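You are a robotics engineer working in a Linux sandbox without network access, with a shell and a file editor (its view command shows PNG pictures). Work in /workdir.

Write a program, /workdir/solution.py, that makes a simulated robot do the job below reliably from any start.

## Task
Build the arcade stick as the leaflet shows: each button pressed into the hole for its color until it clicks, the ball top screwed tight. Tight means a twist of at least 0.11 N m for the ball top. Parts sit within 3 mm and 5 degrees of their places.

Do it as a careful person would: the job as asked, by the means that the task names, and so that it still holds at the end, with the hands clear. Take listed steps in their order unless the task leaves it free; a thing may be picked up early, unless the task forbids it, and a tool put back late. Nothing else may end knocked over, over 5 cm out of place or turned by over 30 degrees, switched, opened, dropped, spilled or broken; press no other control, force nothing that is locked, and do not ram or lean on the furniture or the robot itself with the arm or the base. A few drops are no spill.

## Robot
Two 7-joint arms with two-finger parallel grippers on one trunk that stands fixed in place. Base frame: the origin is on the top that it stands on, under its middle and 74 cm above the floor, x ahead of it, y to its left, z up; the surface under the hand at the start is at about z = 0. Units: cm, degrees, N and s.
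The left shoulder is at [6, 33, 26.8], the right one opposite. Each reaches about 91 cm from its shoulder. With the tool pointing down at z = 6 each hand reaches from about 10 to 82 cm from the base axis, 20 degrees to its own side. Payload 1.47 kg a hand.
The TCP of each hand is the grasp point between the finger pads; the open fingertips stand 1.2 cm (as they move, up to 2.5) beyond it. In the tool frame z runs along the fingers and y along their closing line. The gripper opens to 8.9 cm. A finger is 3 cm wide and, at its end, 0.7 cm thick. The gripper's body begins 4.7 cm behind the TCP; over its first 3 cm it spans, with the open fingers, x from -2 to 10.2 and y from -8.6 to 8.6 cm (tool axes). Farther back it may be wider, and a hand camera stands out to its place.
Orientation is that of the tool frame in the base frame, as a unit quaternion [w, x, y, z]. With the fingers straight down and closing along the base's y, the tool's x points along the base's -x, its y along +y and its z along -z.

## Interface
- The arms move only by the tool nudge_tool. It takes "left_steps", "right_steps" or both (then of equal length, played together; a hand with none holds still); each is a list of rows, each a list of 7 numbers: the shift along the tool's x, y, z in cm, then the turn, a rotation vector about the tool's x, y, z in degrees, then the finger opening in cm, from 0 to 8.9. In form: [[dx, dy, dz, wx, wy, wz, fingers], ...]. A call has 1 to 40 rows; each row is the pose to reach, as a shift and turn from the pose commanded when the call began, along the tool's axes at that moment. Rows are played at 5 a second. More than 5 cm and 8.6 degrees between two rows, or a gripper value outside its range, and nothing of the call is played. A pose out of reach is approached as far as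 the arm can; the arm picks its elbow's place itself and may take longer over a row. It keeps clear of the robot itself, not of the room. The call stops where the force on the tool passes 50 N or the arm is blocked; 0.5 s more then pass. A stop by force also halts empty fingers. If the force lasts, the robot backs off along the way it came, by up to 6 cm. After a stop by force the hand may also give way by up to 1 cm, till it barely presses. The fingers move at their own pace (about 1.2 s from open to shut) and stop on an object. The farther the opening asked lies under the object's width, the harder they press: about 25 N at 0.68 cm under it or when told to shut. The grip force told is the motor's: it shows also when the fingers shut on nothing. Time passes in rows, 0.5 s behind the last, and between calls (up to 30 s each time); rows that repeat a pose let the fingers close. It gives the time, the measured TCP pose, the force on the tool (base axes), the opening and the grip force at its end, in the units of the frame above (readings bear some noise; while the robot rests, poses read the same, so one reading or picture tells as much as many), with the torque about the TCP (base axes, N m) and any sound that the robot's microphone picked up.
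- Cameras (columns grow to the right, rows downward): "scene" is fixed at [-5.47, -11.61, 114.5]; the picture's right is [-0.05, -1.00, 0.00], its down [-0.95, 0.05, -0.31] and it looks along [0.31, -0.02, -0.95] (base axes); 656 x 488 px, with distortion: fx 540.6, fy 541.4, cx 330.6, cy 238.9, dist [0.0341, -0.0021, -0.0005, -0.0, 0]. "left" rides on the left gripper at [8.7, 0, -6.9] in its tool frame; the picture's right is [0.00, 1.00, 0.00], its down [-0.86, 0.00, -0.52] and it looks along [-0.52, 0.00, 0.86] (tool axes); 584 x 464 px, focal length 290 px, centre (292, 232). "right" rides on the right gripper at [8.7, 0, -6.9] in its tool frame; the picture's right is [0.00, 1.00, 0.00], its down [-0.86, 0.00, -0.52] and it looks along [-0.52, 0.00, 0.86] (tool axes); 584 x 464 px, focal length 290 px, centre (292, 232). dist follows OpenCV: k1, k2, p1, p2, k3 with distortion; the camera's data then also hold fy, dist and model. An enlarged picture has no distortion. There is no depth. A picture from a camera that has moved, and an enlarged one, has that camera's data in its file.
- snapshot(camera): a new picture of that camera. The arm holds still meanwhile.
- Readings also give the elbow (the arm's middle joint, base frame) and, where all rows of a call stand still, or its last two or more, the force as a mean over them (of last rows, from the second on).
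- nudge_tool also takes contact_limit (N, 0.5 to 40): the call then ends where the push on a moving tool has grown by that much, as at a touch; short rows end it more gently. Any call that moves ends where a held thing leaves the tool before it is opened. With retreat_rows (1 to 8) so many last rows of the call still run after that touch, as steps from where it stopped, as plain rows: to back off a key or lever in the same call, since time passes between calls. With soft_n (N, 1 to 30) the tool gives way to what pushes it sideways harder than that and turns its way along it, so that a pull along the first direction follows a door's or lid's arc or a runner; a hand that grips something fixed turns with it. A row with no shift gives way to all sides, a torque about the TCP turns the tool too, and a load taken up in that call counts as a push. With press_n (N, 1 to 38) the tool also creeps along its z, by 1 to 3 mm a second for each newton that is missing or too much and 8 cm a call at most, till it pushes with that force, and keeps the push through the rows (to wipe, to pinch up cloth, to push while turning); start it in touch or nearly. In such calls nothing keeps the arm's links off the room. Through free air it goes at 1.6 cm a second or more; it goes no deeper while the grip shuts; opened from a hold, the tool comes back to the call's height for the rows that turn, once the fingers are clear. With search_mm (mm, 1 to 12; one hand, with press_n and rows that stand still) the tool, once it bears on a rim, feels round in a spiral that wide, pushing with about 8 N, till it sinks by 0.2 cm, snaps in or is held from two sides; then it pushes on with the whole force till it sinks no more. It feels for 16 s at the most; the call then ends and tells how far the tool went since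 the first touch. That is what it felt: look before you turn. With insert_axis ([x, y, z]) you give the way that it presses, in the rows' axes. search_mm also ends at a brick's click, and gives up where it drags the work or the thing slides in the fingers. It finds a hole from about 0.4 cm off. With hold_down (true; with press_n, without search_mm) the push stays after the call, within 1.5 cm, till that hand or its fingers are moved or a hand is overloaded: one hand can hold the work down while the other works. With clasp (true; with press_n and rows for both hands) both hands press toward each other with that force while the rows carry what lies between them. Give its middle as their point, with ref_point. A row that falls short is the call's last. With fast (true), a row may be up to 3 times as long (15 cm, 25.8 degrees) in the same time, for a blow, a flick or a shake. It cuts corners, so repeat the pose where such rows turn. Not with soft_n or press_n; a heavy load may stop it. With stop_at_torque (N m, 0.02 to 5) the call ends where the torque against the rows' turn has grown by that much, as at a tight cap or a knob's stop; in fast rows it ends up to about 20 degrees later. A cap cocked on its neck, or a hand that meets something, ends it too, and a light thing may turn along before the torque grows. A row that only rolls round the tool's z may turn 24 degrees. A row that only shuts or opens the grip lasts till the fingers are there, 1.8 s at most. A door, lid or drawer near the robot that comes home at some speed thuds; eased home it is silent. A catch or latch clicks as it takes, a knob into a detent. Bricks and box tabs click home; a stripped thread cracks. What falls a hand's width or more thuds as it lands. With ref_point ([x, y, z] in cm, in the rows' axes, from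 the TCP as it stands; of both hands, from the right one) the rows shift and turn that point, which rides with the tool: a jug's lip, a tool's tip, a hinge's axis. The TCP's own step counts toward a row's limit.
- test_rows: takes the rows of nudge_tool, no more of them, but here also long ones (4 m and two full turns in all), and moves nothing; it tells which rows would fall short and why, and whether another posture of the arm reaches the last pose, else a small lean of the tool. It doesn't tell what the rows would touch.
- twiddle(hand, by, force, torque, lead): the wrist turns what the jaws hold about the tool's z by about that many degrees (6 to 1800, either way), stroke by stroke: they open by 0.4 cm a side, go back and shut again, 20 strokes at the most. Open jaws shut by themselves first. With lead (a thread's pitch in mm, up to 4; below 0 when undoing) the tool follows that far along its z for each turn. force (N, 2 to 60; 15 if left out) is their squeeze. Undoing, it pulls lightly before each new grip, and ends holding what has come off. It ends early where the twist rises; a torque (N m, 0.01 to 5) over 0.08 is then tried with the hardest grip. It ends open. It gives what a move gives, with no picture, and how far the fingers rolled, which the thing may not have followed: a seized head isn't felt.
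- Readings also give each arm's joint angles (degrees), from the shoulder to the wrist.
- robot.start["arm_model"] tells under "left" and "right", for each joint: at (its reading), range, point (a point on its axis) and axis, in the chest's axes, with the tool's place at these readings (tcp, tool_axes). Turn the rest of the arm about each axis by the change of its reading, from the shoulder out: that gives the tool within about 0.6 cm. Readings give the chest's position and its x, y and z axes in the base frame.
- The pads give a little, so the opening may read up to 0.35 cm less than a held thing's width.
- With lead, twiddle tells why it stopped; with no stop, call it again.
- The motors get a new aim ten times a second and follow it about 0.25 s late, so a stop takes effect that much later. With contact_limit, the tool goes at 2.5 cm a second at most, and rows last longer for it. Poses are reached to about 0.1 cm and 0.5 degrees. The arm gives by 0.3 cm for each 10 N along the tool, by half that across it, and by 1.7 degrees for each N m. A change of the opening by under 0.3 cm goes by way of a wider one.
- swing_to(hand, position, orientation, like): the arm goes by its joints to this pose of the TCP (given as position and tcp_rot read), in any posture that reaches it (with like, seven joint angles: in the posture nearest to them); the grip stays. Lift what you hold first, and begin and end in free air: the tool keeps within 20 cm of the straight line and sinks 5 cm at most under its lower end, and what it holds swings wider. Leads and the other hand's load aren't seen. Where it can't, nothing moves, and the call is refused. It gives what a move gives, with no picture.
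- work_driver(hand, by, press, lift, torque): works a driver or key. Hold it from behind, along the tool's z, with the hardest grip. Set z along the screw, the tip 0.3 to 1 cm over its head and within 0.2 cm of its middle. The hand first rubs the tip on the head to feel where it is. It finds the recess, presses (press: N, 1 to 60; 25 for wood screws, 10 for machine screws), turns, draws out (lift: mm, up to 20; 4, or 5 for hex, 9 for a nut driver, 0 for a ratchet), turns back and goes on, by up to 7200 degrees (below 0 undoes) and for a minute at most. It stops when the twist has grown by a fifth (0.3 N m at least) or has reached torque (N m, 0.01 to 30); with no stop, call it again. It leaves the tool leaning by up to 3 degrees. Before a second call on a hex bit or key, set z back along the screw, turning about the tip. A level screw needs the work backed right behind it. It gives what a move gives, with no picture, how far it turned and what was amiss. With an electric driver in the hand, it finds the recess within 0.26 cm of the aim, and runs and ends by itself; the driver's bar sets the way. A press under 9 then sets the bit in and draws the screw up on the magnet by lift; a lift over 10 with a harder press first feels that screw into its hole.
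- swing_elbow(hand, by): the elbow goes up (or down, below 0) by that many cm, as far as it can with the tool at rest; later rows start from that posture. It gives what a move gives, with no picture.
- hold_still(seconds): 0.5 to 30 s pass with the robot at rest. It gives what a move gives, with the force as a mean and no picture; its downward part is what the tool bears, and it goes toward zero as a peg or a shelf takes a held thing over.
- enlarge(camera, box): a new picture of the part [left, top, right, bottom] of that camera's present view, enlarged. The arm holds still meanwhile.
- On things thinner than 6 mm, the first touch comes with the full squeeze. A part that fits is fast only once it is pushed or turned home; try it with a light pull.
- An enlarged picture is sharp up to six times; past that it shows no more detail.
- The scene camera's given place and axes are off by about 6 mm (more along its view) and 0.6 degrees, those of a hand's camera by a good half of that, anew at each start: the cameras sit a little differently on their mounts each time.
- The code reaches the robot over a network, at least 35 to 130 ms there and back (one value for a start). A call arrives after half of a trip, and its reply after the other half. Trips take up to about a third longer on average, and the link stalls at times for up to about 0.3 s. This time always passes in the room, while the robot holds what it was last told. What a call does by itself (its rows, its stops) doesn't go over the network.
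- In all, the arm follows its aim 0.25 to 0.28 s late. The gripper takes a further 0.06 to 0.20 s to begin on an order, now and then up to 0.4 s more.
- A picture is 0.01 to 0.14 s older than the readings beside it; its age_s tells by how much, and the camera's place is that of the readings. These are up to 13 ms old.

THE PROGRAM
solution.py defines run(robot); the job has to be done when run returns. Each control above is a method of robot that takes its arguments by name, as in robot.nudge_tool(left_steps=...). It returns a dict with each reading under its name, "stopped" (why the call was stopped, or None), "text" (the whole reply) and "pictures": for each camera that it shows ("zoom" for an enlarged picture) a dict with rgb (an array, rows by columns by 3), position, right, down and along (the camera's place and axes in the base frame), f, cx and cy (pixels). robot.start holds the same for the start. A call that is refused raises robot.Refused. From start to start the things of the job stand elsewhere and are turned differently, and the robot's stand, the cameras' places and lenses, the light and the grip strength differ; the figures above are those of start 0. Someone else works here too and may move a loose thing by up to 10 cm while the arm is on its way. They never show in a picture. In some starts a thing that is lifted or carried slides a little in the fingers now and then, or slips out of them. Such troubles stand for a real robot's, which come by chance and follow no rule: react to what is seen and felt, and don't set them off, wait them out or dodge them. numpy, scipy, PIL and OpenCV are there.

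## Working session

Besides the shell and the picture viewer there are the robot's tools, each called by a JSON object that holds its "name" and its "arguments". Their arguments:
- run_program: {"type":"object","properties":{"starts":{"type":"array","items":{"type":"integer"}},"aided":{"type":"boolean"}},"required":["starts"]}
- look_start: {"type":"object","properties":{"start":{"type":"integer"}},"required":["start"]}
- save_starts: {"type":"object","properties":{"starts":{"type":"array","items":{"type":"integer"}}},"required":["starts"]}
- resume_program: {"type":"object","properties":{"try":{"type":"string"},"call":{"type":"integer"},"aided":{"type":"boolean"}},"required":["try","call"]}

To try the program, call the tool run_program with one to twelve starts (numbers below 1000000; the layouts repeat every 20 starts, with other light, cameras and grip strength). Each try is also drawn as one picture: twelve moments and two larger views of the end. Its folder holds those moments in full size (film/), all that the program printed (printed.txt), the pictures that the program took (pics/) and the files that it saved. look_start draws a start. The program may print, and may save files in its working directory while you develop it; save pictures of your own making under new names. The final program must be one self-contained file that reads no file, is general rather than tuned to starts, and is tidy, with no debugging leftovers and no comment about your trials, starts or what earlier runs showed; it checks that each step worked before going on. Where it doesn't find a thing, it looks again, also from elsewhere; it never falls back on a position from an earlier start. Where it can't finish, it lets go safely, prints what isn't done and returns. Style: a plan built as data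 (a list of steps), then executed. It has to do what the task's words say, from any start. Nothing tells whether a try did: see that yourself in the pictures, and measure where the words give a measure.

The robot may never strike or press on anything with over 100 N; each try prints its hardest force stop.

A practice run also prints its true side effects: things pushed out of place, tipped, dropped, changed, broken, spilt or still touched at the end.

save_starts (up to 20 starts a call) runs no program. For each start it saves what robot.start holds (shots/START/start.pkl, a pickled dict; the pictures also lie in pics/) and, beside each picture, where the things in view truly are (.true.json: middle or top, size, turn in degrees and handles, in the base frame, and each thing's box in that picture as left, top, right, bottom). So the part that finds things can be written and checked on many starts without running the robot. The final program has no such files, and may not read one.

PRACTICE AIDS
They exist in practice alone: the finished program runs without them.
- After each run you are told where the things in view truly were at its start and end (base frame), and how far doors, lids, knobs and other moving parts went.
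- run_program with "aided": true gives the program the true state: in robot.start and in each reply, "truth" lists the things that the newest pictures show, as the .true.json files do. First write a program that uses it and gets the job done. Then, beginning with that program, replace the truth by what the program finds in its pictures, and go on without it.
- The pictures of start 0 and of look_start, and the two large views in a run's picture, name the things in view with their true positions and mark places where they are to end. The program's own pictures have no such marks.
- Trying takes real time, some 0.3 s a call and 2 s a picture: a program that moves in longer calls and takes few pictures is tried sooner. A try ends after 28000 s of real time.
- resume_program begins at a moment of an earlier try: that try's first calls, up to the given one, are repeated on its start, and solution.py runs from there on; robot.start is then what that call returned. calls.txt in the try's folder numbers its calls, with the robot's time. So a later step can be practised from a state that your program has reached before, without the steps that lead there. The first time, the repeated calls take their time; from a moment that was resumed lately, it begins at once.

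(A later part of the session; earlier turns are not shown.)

View /workdir/pics/m0.png

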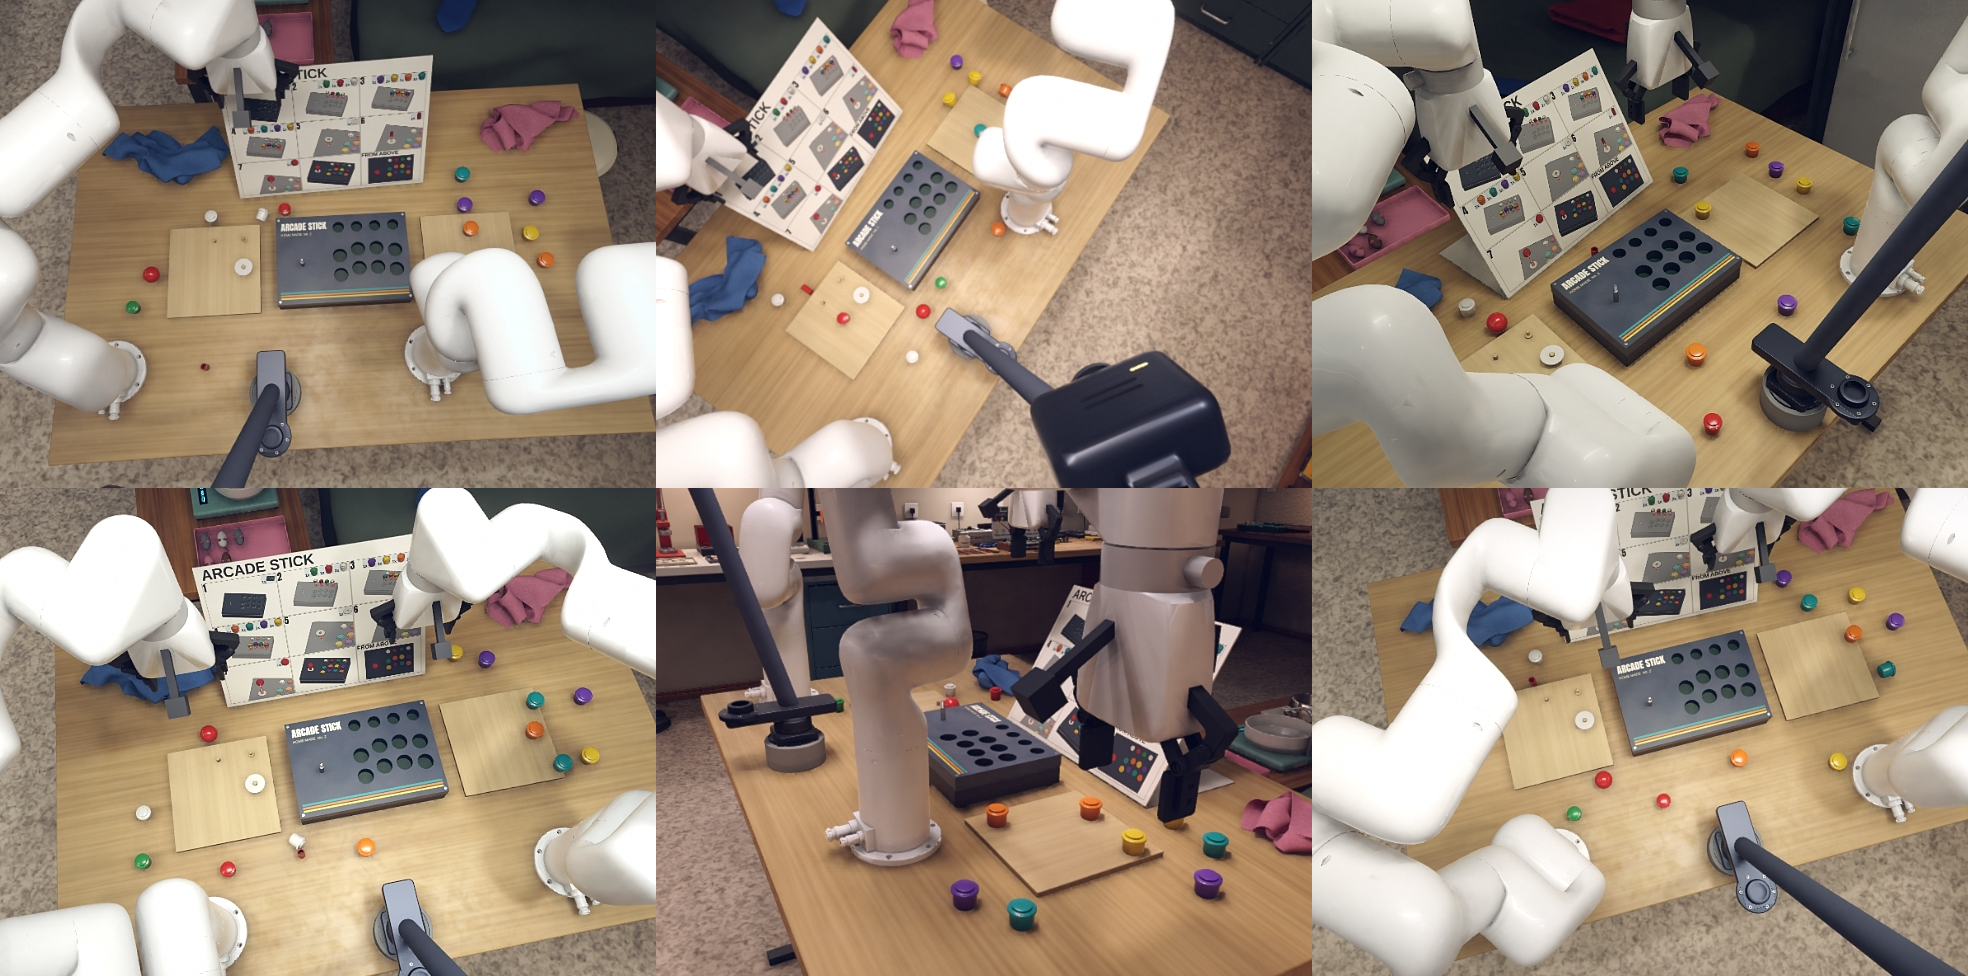

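View /workdir/pics/m6.png

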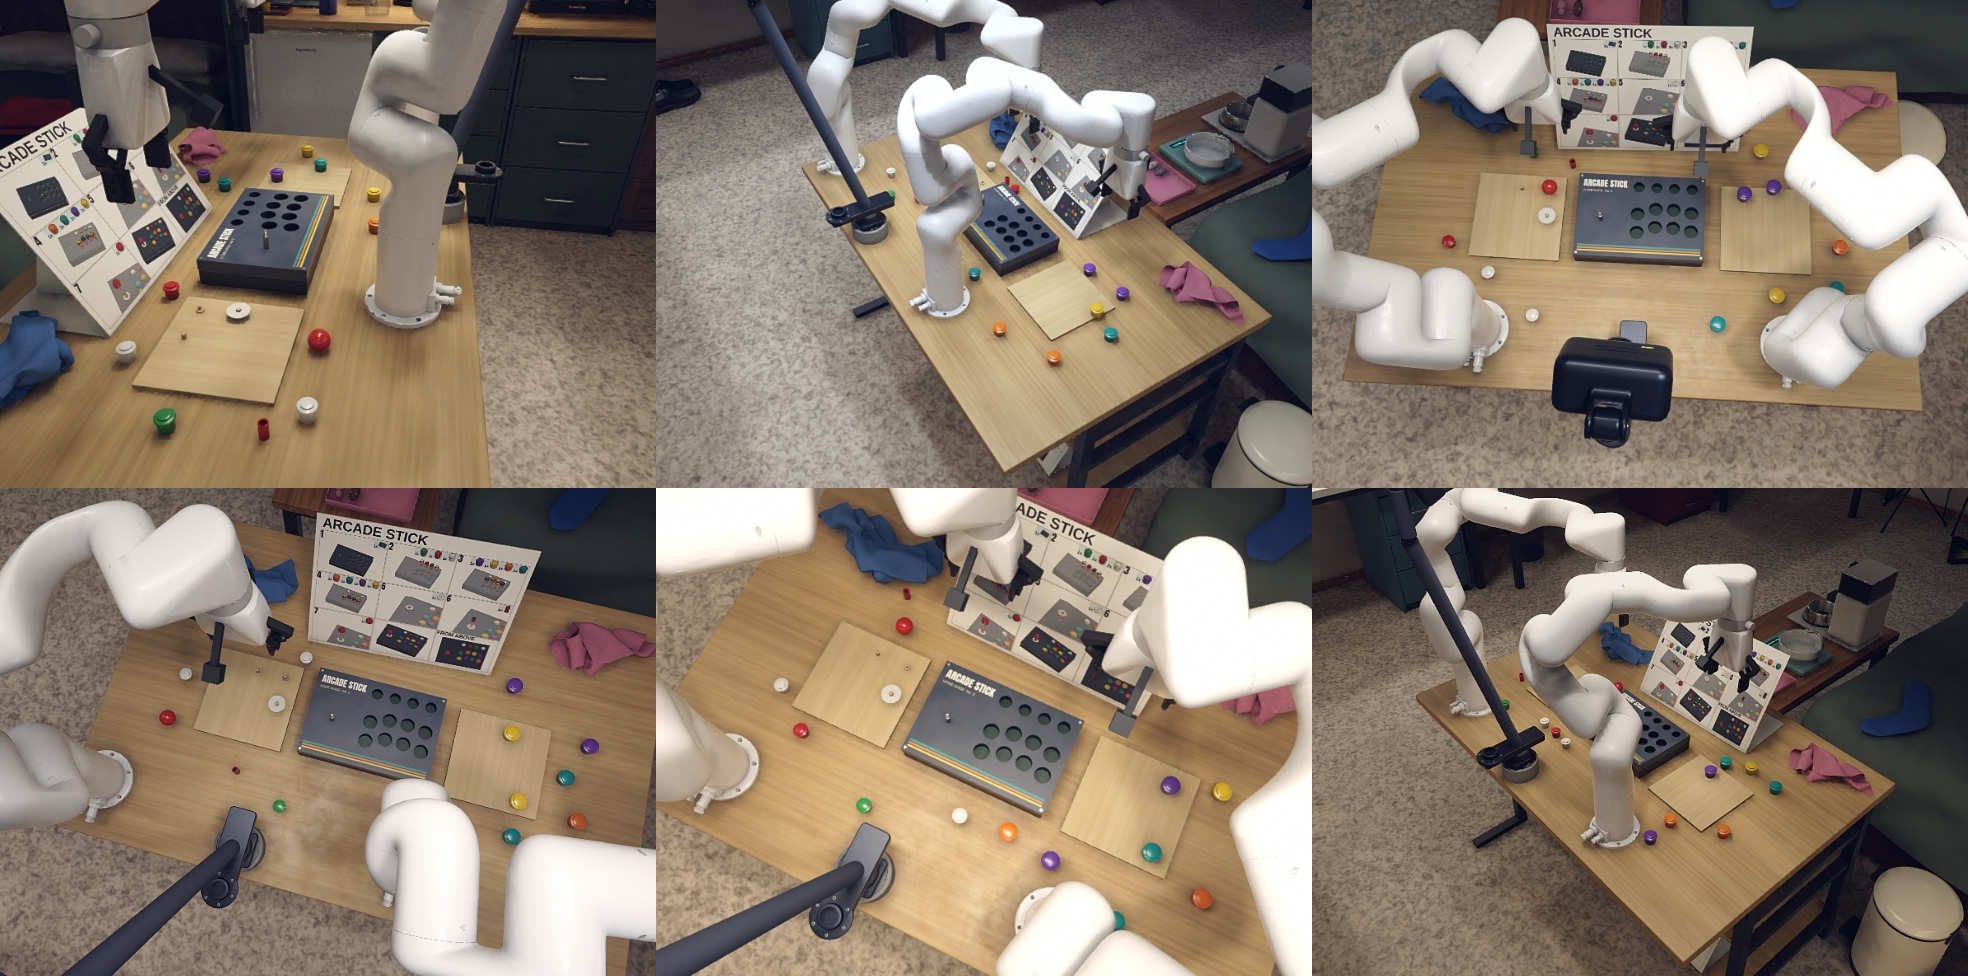

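View /workdir/pics/m12.png

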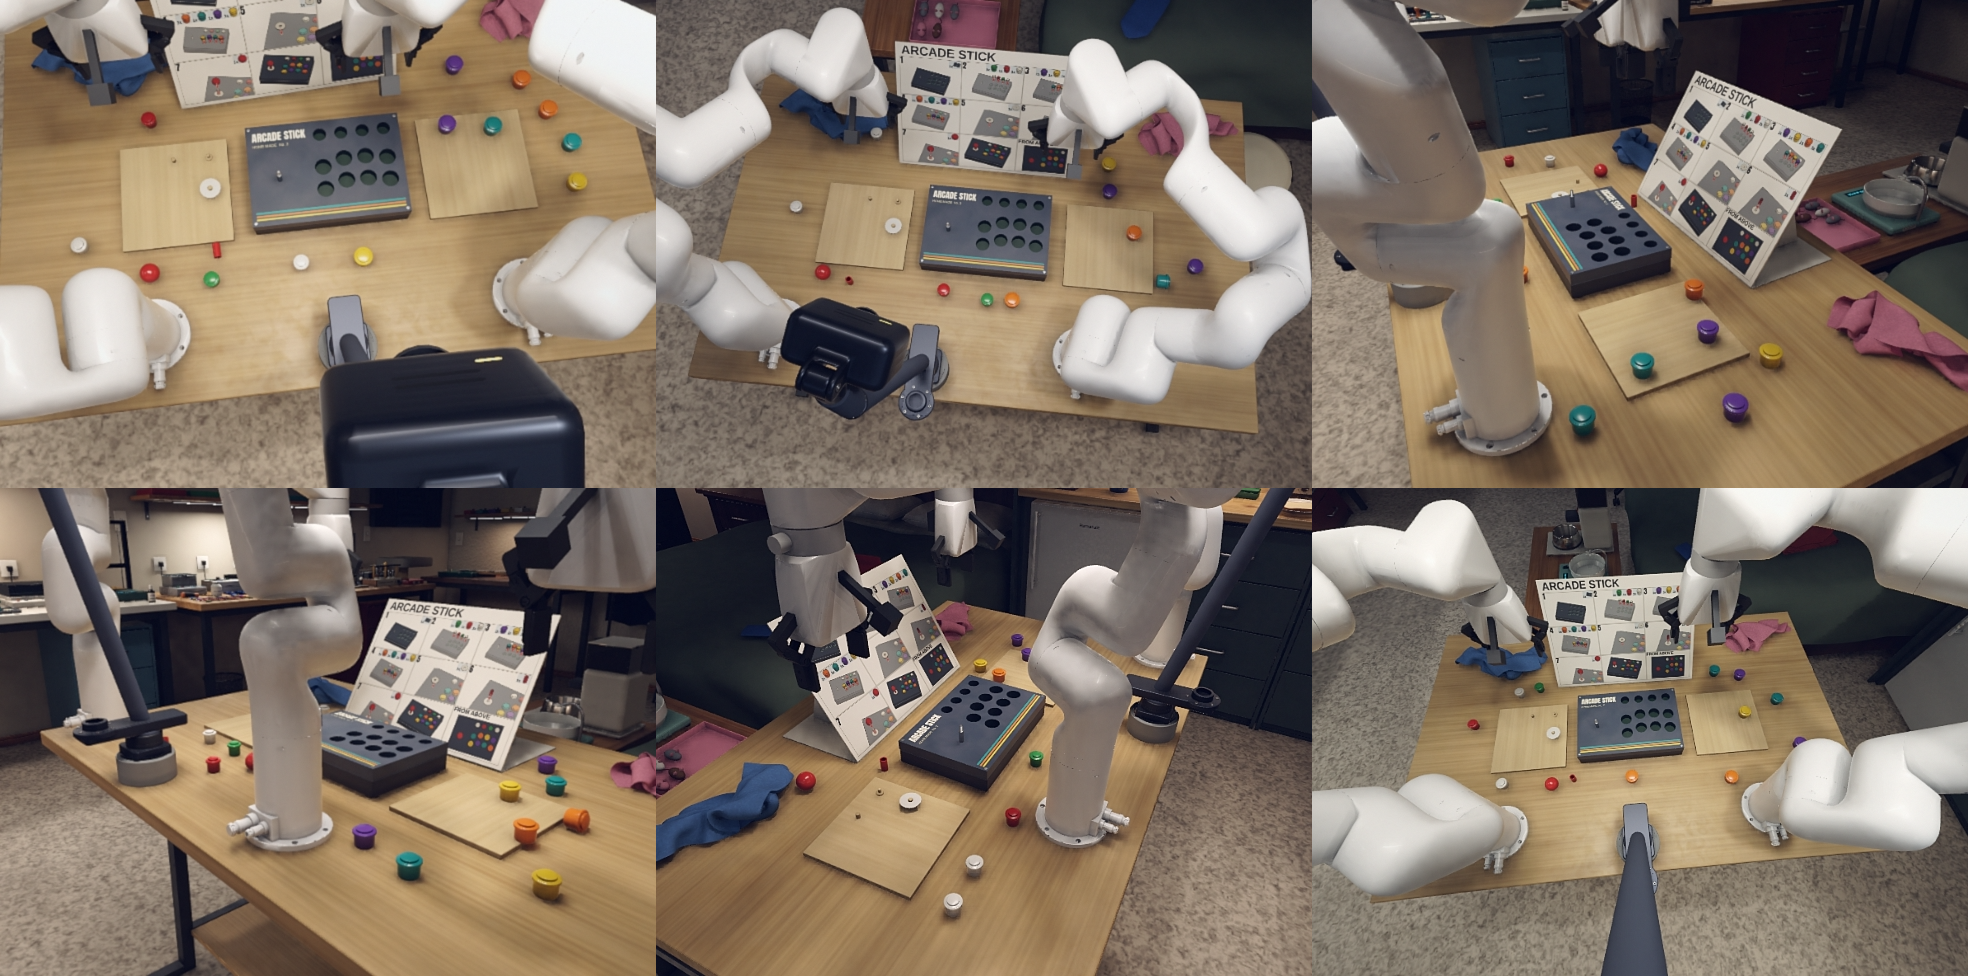

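```bash
mkdir -p /workdir/dev; cd /workdir; cat > dev/lib0.py <<'E'
import numpy as np, cv2, pickle
from scipy.spatial.transform import Rotation as Rot
DOWN=np.array([[-1.,0,0],[0,1,0],[0,0,-1]])
def rz(d): return Rot.from_euler('z',d,degrees=True).as_matrix()
def ry(d): return Rot.from_euler('y',d,degrees=True).as_matrix()
def rx(d): return Rot.from_euler('x',d,degrees=True).as_matrix()
class B:
    def __init__(s,robot):
        s.r=robot; s.last=robot.start; s.gap={'left':8.9,'right':8.9}; s.n=0
    def pose(s,h):
        q=s.last[h+'_tcp_rot']
        return np.array(s.last[h+'_position'],float),Rot.from_quat([q[1],q[2],q[3],q[0]]).as_matrix()
    def rows(s,h,p,R,g,step=4.5,ang=8):
        p0,R0=s.pose(h)
        d=R0.T@(np.array(p)-p0); w=Rot.from_matrix(R0.T@R).as_rotvec(degrees=True)
        n=int(max(1,np.ceil(np.linalg.norm(d)/step),np.ceil(np.linalg.norm(w)/ang)))
        return [[*map(float,d*k/n),*map(float,w*k/n),float(g)] for k in range(1,n+1)]
    def move(s,h,p=None,R=None,g=None,step=4.5,ang=8,hold=0,**kw):
        p0,R0=s.pose(h)
        if p is None:p=p0
        if R is None:R=R0
        if g is not None:s.gap[h]=g
        rows=s.rows(h,p,R,s.gap[h],step,ang); rows+=rows[-1:]*hold
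        s.last=s.r.nudge_tool(**{h+'_steps':rows},**kw)
        s.show(h,p)
        return s.last
    def show(s,h,p=None):
        L=s.last
        print(f"t={L['time']}",h,'aim',None if p is None else np.round(p,2),'at',L[h+'_position'],'q',L[h+'_tcp_rot'],'F',L[h+'_contact_force'],'M',L[h+'_moment'],'gap',L[h+'_finger_gap'],L[h+'_gripper_force'],'J',L[h+'_joint angles'],'stop',L['stopped'],{k:v for k,v in L.items() if k not in s.r.start and k!='truth'})
    def snap(s,c,name=None):
        p=s.r.snapshot(camera=c)['pictures'][c]
        if name: pickle.dump(p,open(name+'.pkl','wb'))
        return p
    def zoom(s,c,box,name=None):
        p=s.r.enlarge(camera=c,box=[int(b) for b in box])['pictures']['zoom']
        if name: pickle.dump(p,open(name+'.pkl','wb'))
        return p
def proj(pic,P):
    d=np.asarray(P,float)-pic['position']; z=d@pic['along']
    return np.stack([pic['cx']+pic['f']*(d@pic['right'])/z,pic['cy']+pic['f']*(d@pic['down'])/z],-1)
E
cat dev/lib0.py > solution.py; cat >> solution.py <<'E'
def run(robot):
    b=B(robot)
    b.move('left',[35,25,35],DOWN)
    r=b.move('right',[25,-45,32],DOWN)
    print(r['text']); print(r.keys()); print({k:list(v.keys()) for k,v in r['pictures'].items()})
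    b.move('right',[35,-20,32],ry(-20)@DOWN)
    p=b.snap('right','leaf')
    z=b.zoom('right',[100,50,484,350],'leafz')
    print({k:(v if k!='rgb' else v.shape) for k,v in z.items()})
    for i in range(3):
        for j in range(3):
            b.zoom('right',[100+128*i,60+90*j,100+128*(i+1)+20,60+90*(j+1)+20])
    b.move('right',[26.5,-15,24],ry(20)@DOWN)
    b.snap('right','case')
    b.move('right',[26.5,-15,14],DOWN)
    b.snap('right','case2')
    b.move('right',[26.5,-35,30],DOWN)
    b.move('left',[30,10,12],DOWN)
    b.snap('left','board')
    b.snap('scene')
E
```

```text
(no output)
```

{"name": "run_program", "arguments": {"starts": [0], "aided": true}}

```text
start 0: the program ran to its end; ended at 15 s after 22 calls; force stops 0; side effects: none; picture: runs/003_start0/film.png
truly, at the start (base frame, cm): arcade stick case middle [26.5, -15.0, 4.7], turned -90.0 degrees; dust washer middle [26.5, 6.5, 1.9], turned -90.0 degrees; shaft cover middle [5.9, 14.5, 1.3], turned 58.0 degrees; ball top middle [26.0, 26.4, 1.7], turned 122.0 degrees; big teal button middle [45.7, -43.5, 1.4], turned 111.0 degrees; big orange button middle [32.3, -43.4, 2.3], turned 36.0 degrees; big yellow button middle [30.8, -56.5, 1.4], turned -75.0 degrees; big purple button middle [38.2, -43.1, 1.4], turned -116.0 degrees; big yellow button middle [25.3, -47.9, 2.3], turned -46.0 degrees; big purple button middle [39.0, -59.4, 1.4], turned -97.0 degrees; big teal button middle [7.1, -44.9, 1.4], turned -65.0 degrees; big orange button middle [24.6, -58.8, 1.4], turned -106.0 degrees; small white button middle [38.6, 2.3, 1.3], turned -117.0 degrees; small red button middle [39.4, -2.8, 1.4], turned -77.0 degrees; small green button middle [19.0, 29.8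, 1.4], turned 147.0 degrees; small white button middle [38.5, 13.6, 1.4], turned 125.0 degrees
truly, at the end (base frame, cm): arcade stick case middle [26.5, -15.0, 4.7], turned -90.0 degrees; dust washer middle [26.5, 6.5, 1.9], turned -90.0 degrees; shaft cover middle [5.9, 14.5, 1.3], turned 58.0 degrees; ball top middle [26.0, 26.4, 1.7], turned 122.0 degrees; big teal button middle [45.7, -43.5, 1.4], turned 111.0 degrees; big orange button middle [32.3, -43.4, 2.3], turned 36.0 degrees; big yellow button middle [30.8, -56.5, 1.4], turned -75.0 degrees; big purple button middle [38.2, -43.1, 1.4], turned -116.0 degrees; big yellow button middle [25.3, -47.9, 2.3], turned -46.0 degrees; big purple button middle [39.0, -59.4, 1.4], turned -97.0 degrees; big orange button middle [24.6, -58.8, 1.4], turned -106.0 degrees; small white button middle [38.6, 2.3, 1.3], turned -117.0 degrees; small red button middle [39.4, -2.8, 1.4], turned -77.0 degrees; small green button middle [19.0, 29.8, 1.4], turned 147.0 degrees; small white button middle [38.5, 13.6, 1.4], turned 125.0 degrees; stick parts board middle [26.5, 13.0, 1.2], turned -90.0 degrees

right_tcp_rot: [-0.001, 0.0, 1.0, -0.001]
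right_contact_force: [0.1, 0.5, -0.9]
right_moment: [-0.01, -0.01, 0.03]
right_finger_gap: 8.87
right_gripper_force: 0.0
right_joint angles: [-63.8, -55.1, 18.3, 140.9, 14.8, 92.6, 127.7]
right_elbow: [-1.82, -13.39, 47.61]
right joints allow a turn about the tool's z of: [130.0, -360.0]
chest position: [-0.0, 0.0, 26.8]
chest axes: [[1.0, 0.0001, 0.0], [-0.0001, 1.0, 0.0], [0.0, 0.0, 1.0]]
dict_keys(['stopped', 'text', 'time', 'left_position', 'left_tcp_rot', 'left_contact_force', 'left_moment', 'left_finger_gap', 'left_gripper_force', 'left_joint angles', 'left_elbow', 'right_position', 'right_tcp_rot', 'right_contact_force', 'right_moment', 'right_finger_gap', 'right_gripper_force', 'right_joint angles', 'right_elbow', "right joints allow a turn about the tool's z of", 'chest position', 'chest axes', 'truth', 'pictures'])
{}
t=6.3 right aim [ 35 -20  32] at [34.85, -19.95, 31.95] q [0.173, 0.0, 0.985, -0.002] F [-1.7, -0.1, -0.5] M [0.04, -0.01, 0.0] gap 8.87 0.0 J [-48.4, -79.8, 39.9, 141.5, 49.5, 90.9, 158.1] stop None {"right joints allow a turn about the tool's z of": [0.0, -360.0]}
{'position': array([ 24.39, -19.81,  35.49]), 'right': array([9.e-04, 1.e+00, 1.e-04]), 'down': array([ 6.287e-01, -7.000e-04,  7.776e-01]), 'along': array([ 7.776e-01, -6.000e-04, -6.287e-01]), 'f': 441.4, 'cx': 292.0, 'cy': 280.7, 'age_s': 0.037, 'rgb': (464, 584, 3)}
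t=9.2 right aim [ 26.5 -15.   24. ] at [26.6, -15.07, 24.0] q [-0.171, 0.0, 0.985, 0.002] F [0.3, -0.5, 0.4] M [0.05, 0.0, 0.0] gap 8.87 0.1 J [-51.1, -63.6, 56.1, 133.1, 43.5, 112.7, 165.2] stop None {"right joints allow a turn about the tool's z of": [10.0, -360.0]}
t=10.5 right aim [ 26.5 -15.   14. ] at [26.56, -14.94, 14.13] q [-0.003, -0.001, 1.0, 0.001] F [0.7, -0.2, 0.4] M [-0.01, -0.01, -0.01] gap 8.87 0.1 J [-33.7, -82.7, 63.2, 155.5, 62.5, 94.4, 168.0] stop None {"right joints allow a turn about the tool's z of": [0.0, -360.0]}
t=12.9 right aim [ 26.5 -35.   30. ] at [26.31, -35.17, 29.89] q [0.001, -0.001, 1.0, 0.001] F [1.3, -0.5, -0.1] M [0.02, -0.05, 0.01] gap 8.87 0.0 J [-46.6, -63.4, 22.2, 146.2, 20.0, 95.1, 145.5] stop None {"right joints allow a turn about the tool's z of": [90.0, -360.0]}
t=15.0 left aim [30 10 12] at [30.05, 10.02, 12.03] q [-0.001, 0.0, 1.0, 0.002] F [0.3, 0.2, 0.5] M [0.04, -0.03, -0.04] gap 8.89 0.0 J [25.0, -17.5, 19.3, 153.3, 8.1, 43.8, -142.6] stop None {"left joints allow a turn about the tool's z of": [40.0, -360.0]}
```

```bash
cd /workdir; ls runs/003_start0 runs/003_start0/pics; cat runs/003_start0/calls.txt | cut -c1-150; head -c 1800 runs/003_start0/printed.txt; python3 -c "
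import cv2,glob,numpy as np
f=sorted(glob.glob('runs/003_start0/pics/*zoom.png'))
print(f)
im=[cv2.imread(x)[::-1,::-1] for x in f]
print([i.shape for i in im])
im=im[1:]
m=np.hstack([np.vstack([im[i*3+j] for j in (2,1,0)]) for i in (2,1,0)])
cv2.imwrite('pics/a.png',m)
"
```

```text
runs/003_start0:
board.pkl
calls.txt
case.pkl
case2.pkl
film
film.png
leaf.pkl
leafz.pkl
pics
printed.txt
solution.py

runs/003_start0/pics:
000_left.json
000_left.png
000_right.json
000_right.png
000_scene.json
000_scene.png
005_right.json
005_right.png
006_zoom.json
006_zoom.png
007_zoom.json
007_zoom.png
008_zoom.json
008_zoom.png
009_zoom.json
009_zoom.png
010_zoom.json
010_zoom.png
011_zoom.json
011_zoom.png
012_zoom.json
012_zoom.png
013_zoom.json
013_zoom.png
014_zoom.json
014_zoom.png
015_zoom.json
015_zoom.png
017_right.json
017_right.png
019_right.json
019_right.png
023_left.json
023_left.png
024_scene.json
024_scene.png
1 2.2 s nudge_tool
2 4.5 s nudge_tool
3 6.3 s nudge_tool
4 6.4 s snapshot
5 6.5 s enlarge
6 6.6 s enlarge
7 6.7 s enlarge
8 6.8 s enlarge
9 6.9 s enlarge
10 7.0 s enlarge
11 7.1 s enlarge
12 7.2 s enlarge
13 7.3 s enlarge
14 7.4 s enlarge
15 9.2 s nudge_tool
16 9.3 s snapshot
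17 10.5 s nudge_tool
18 10.7 s snapshot
19 12.9 s nudge_tool
20 15.0 s nudge_tool
21 15.1 s snapshot
22 15.2 s snapshot
t=2.2 left aim [35 25 35] at [34.93, 25.01, 34.97] q [0.0, 0.0, 1.0, -0.001] F [0.3, -0.2, 0.3] M [0.05, 0.01, -0.02] gap 8.89 0.1 J [16.4, -34.5, -0.7, 127.8, -0.3, 86.6, -164.2] stop None {"left joints allow a turn about the tool's z of": [100.0, -360.0]}
t=4.5 right aim [ 25 -45  32] at [25.01, -44.91, 32.06] q [-0.001, 0.0, 1.0, -0.001] F [0.1, 0.5, -0.9] M [-0.01, -0.01, 0.03] gap 8.87 0.0 J [-63.8, -55.1, 18.3, 140.9, 14.8, 92.6, 127.7] stop None {"right joints allow a turn about the tool's z of": [130.0, -360.0]}
time: 4.5
left_position: [34.93, 25.0, 34.97]
left_tcp_rot: [0.0, 0.0, 1.0, 0.0]
left_contact_force: [-0.3, -0.8, 0.4]
left_moment: [-0.01, 0.02, 0.0]
left_finger_gap: 8.89
left_gripper_force: 0.0
left_joint angles: [16.4, -34.4, -0.6, 127.8, -0.4, 86.6, -164.1]
left_elbow: [-5.9, 36.55, 53.73]
right_position: [25.01, -44.91, 32.06]
right_tcp_rot: [-0.001, 0.0, 1.0, -0.001]
right_contact_force: [0.1, 0.5, -0.9]
right_moment: [-0.01, -0.01, 0.03]
right_finger_gap: 8.87
right_gripper_force: 0.0
right_joint angles: [-63.8, -55.1, 18.3, 140.9, 14.8, 92.6, 127.7]
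right_elbow: [-1.82, -13.39, 47.61]
right joints allow a turn about the tool's z of: [130.0, -360.0]
chest position: [-0.0, 0.0, 26.8]
chest axes: [[1.0, 0.0001, 0.0], [-0.0001, 1.0, 0.0], [0.0, 0.0, 1.0]]
dict_keys(['stopped', 'text', 'time', 'left_position', 'left_tcp_rot', 'left_contact_force', 'left_moment', 'left_finger_gap', 'left_gripper_force', 'left_joint angles', 'left_elbow', 'right_position', 'right_tcp_rot', 'right_contact_force', 'right_moment', 'right_finger_gap', 'right_gripper_force', 'right_joint angles', 'right_elbow', "right joints allow a turn about the tool's z of", 'chest position', 'chest axes', 'truth', 'pictures'])
{}
t=6.3 right aim [ 35 -20  32] at [34.85, -19.95, 31.95] q['runs/003_start0/pics/006_zoom.png', 'runs/003_start0/pics/007_zoom.png', 'runs/003_start0/pics/008_zoom.png', 'runs/003_start0/pics/009_zoom.png', 'runs/003_start0/pics/010_zoom.png', 'runs/003_start0/pics/011_zoom.png', 'runs/003_start0/pics/012_zoom.png', 'runs/003_start0/pics/013_zoom.png', 'runs/003_start0/pics/014_zoom.png', 'runs/003_start0/pics/015_zoom.png']
[(464, 584, 3), (464, 584, 3), (464, 584, 3), (464, 584, 3), (464, 584, 3), (464, 584, 3), (464, 584, 3), (464, 584, 3), (464, 584, 3), (464, 584, 3)]
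```

View /workdir/pics/a.png

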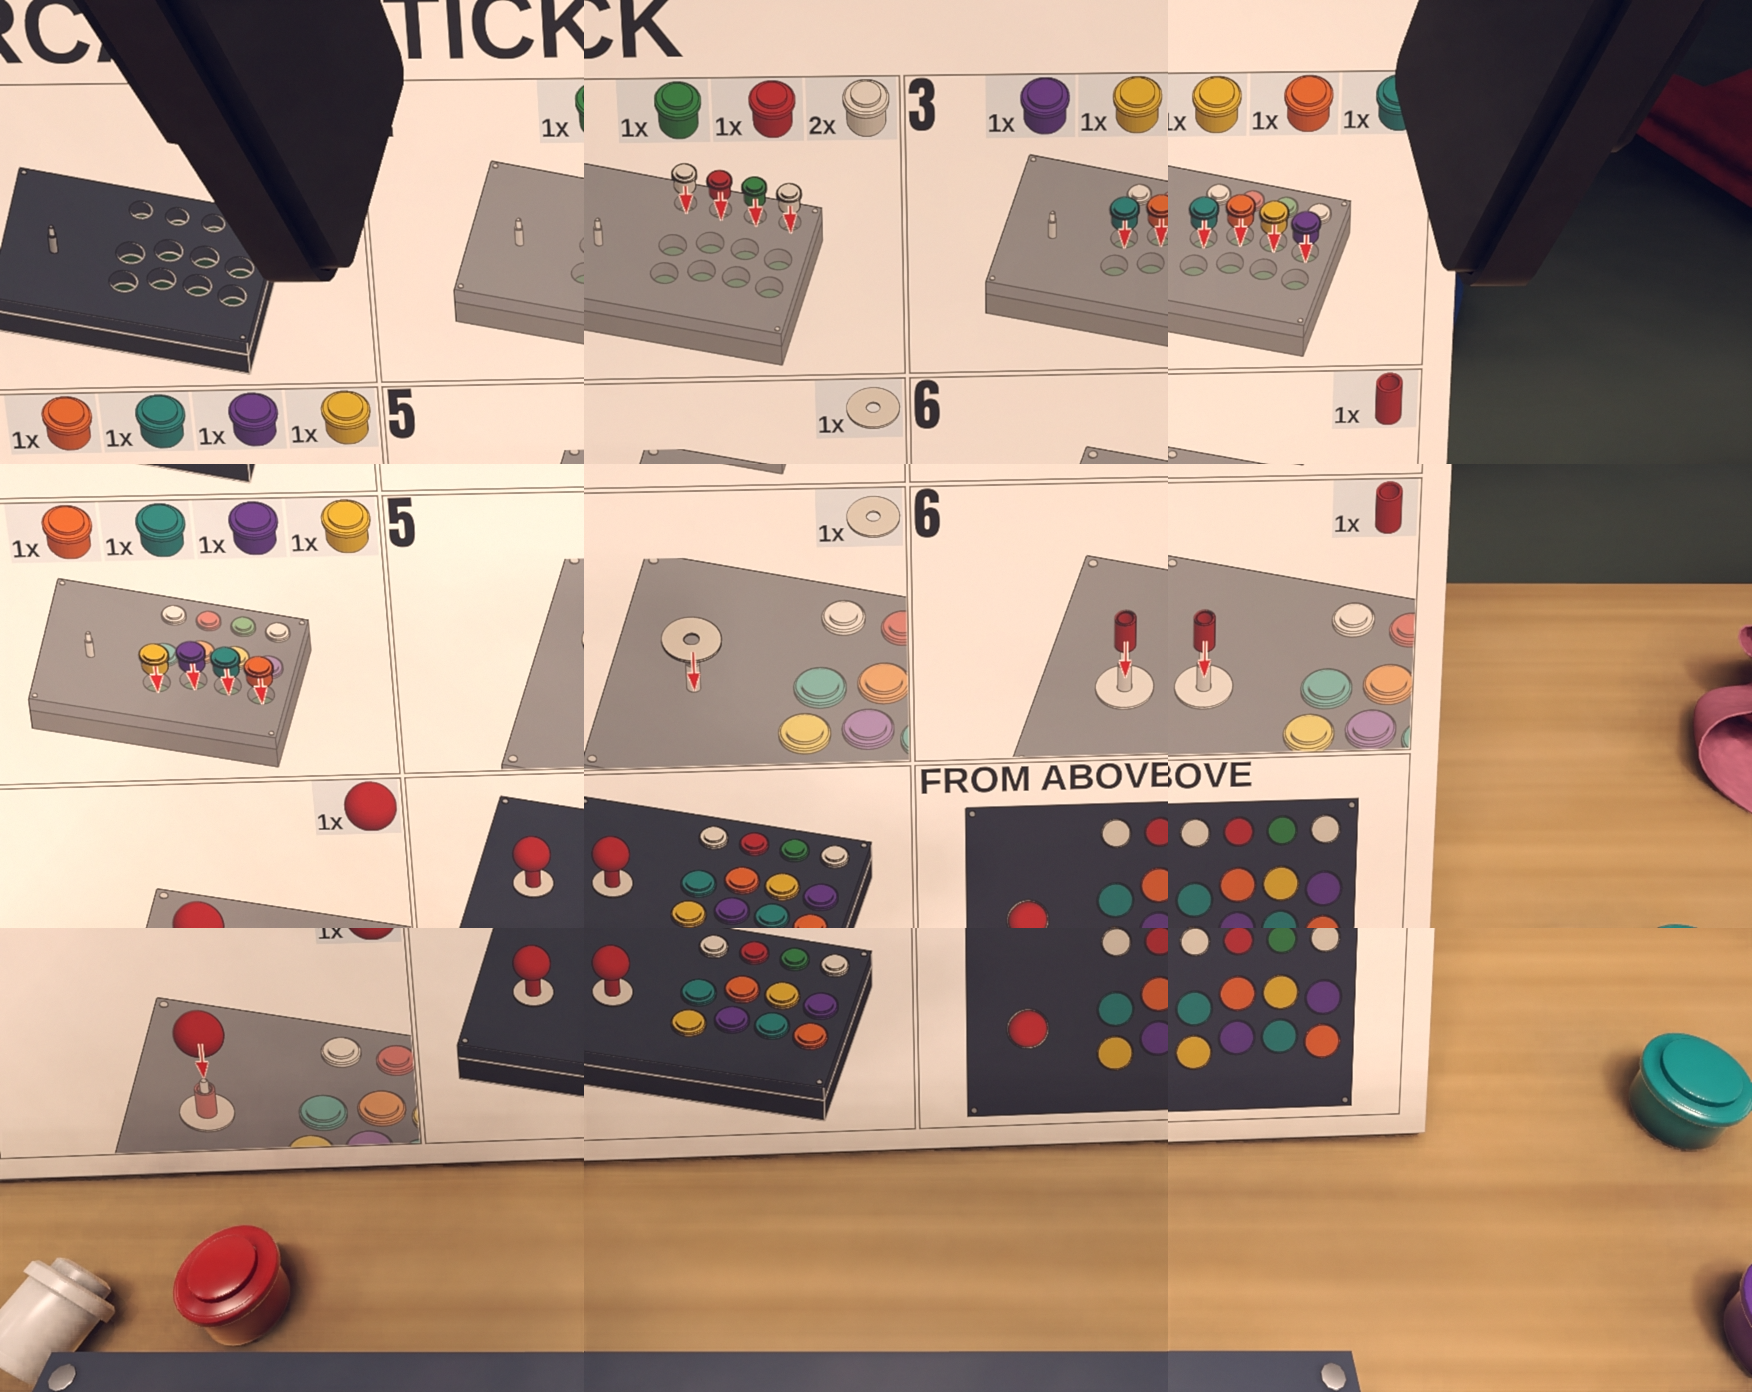

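```bash
cd /workdir; python3 -c "
import cv2,glob,numpy as np
im=[cv2.imread('runs/003_start0/pics/'+x) for x in ['005_right.png','017_right.png','019_right.png','023_left.png']]
m=np.vstack([np.hstack(im[:2]),np.hstack(im[2:])])
cv2.imwrite('pics/a.png',cv2.resize(m,None,fx=1.4,fy=1.4,interpolation=cv2.INTER_CUBIC))
"
```

```text
(no output)
```

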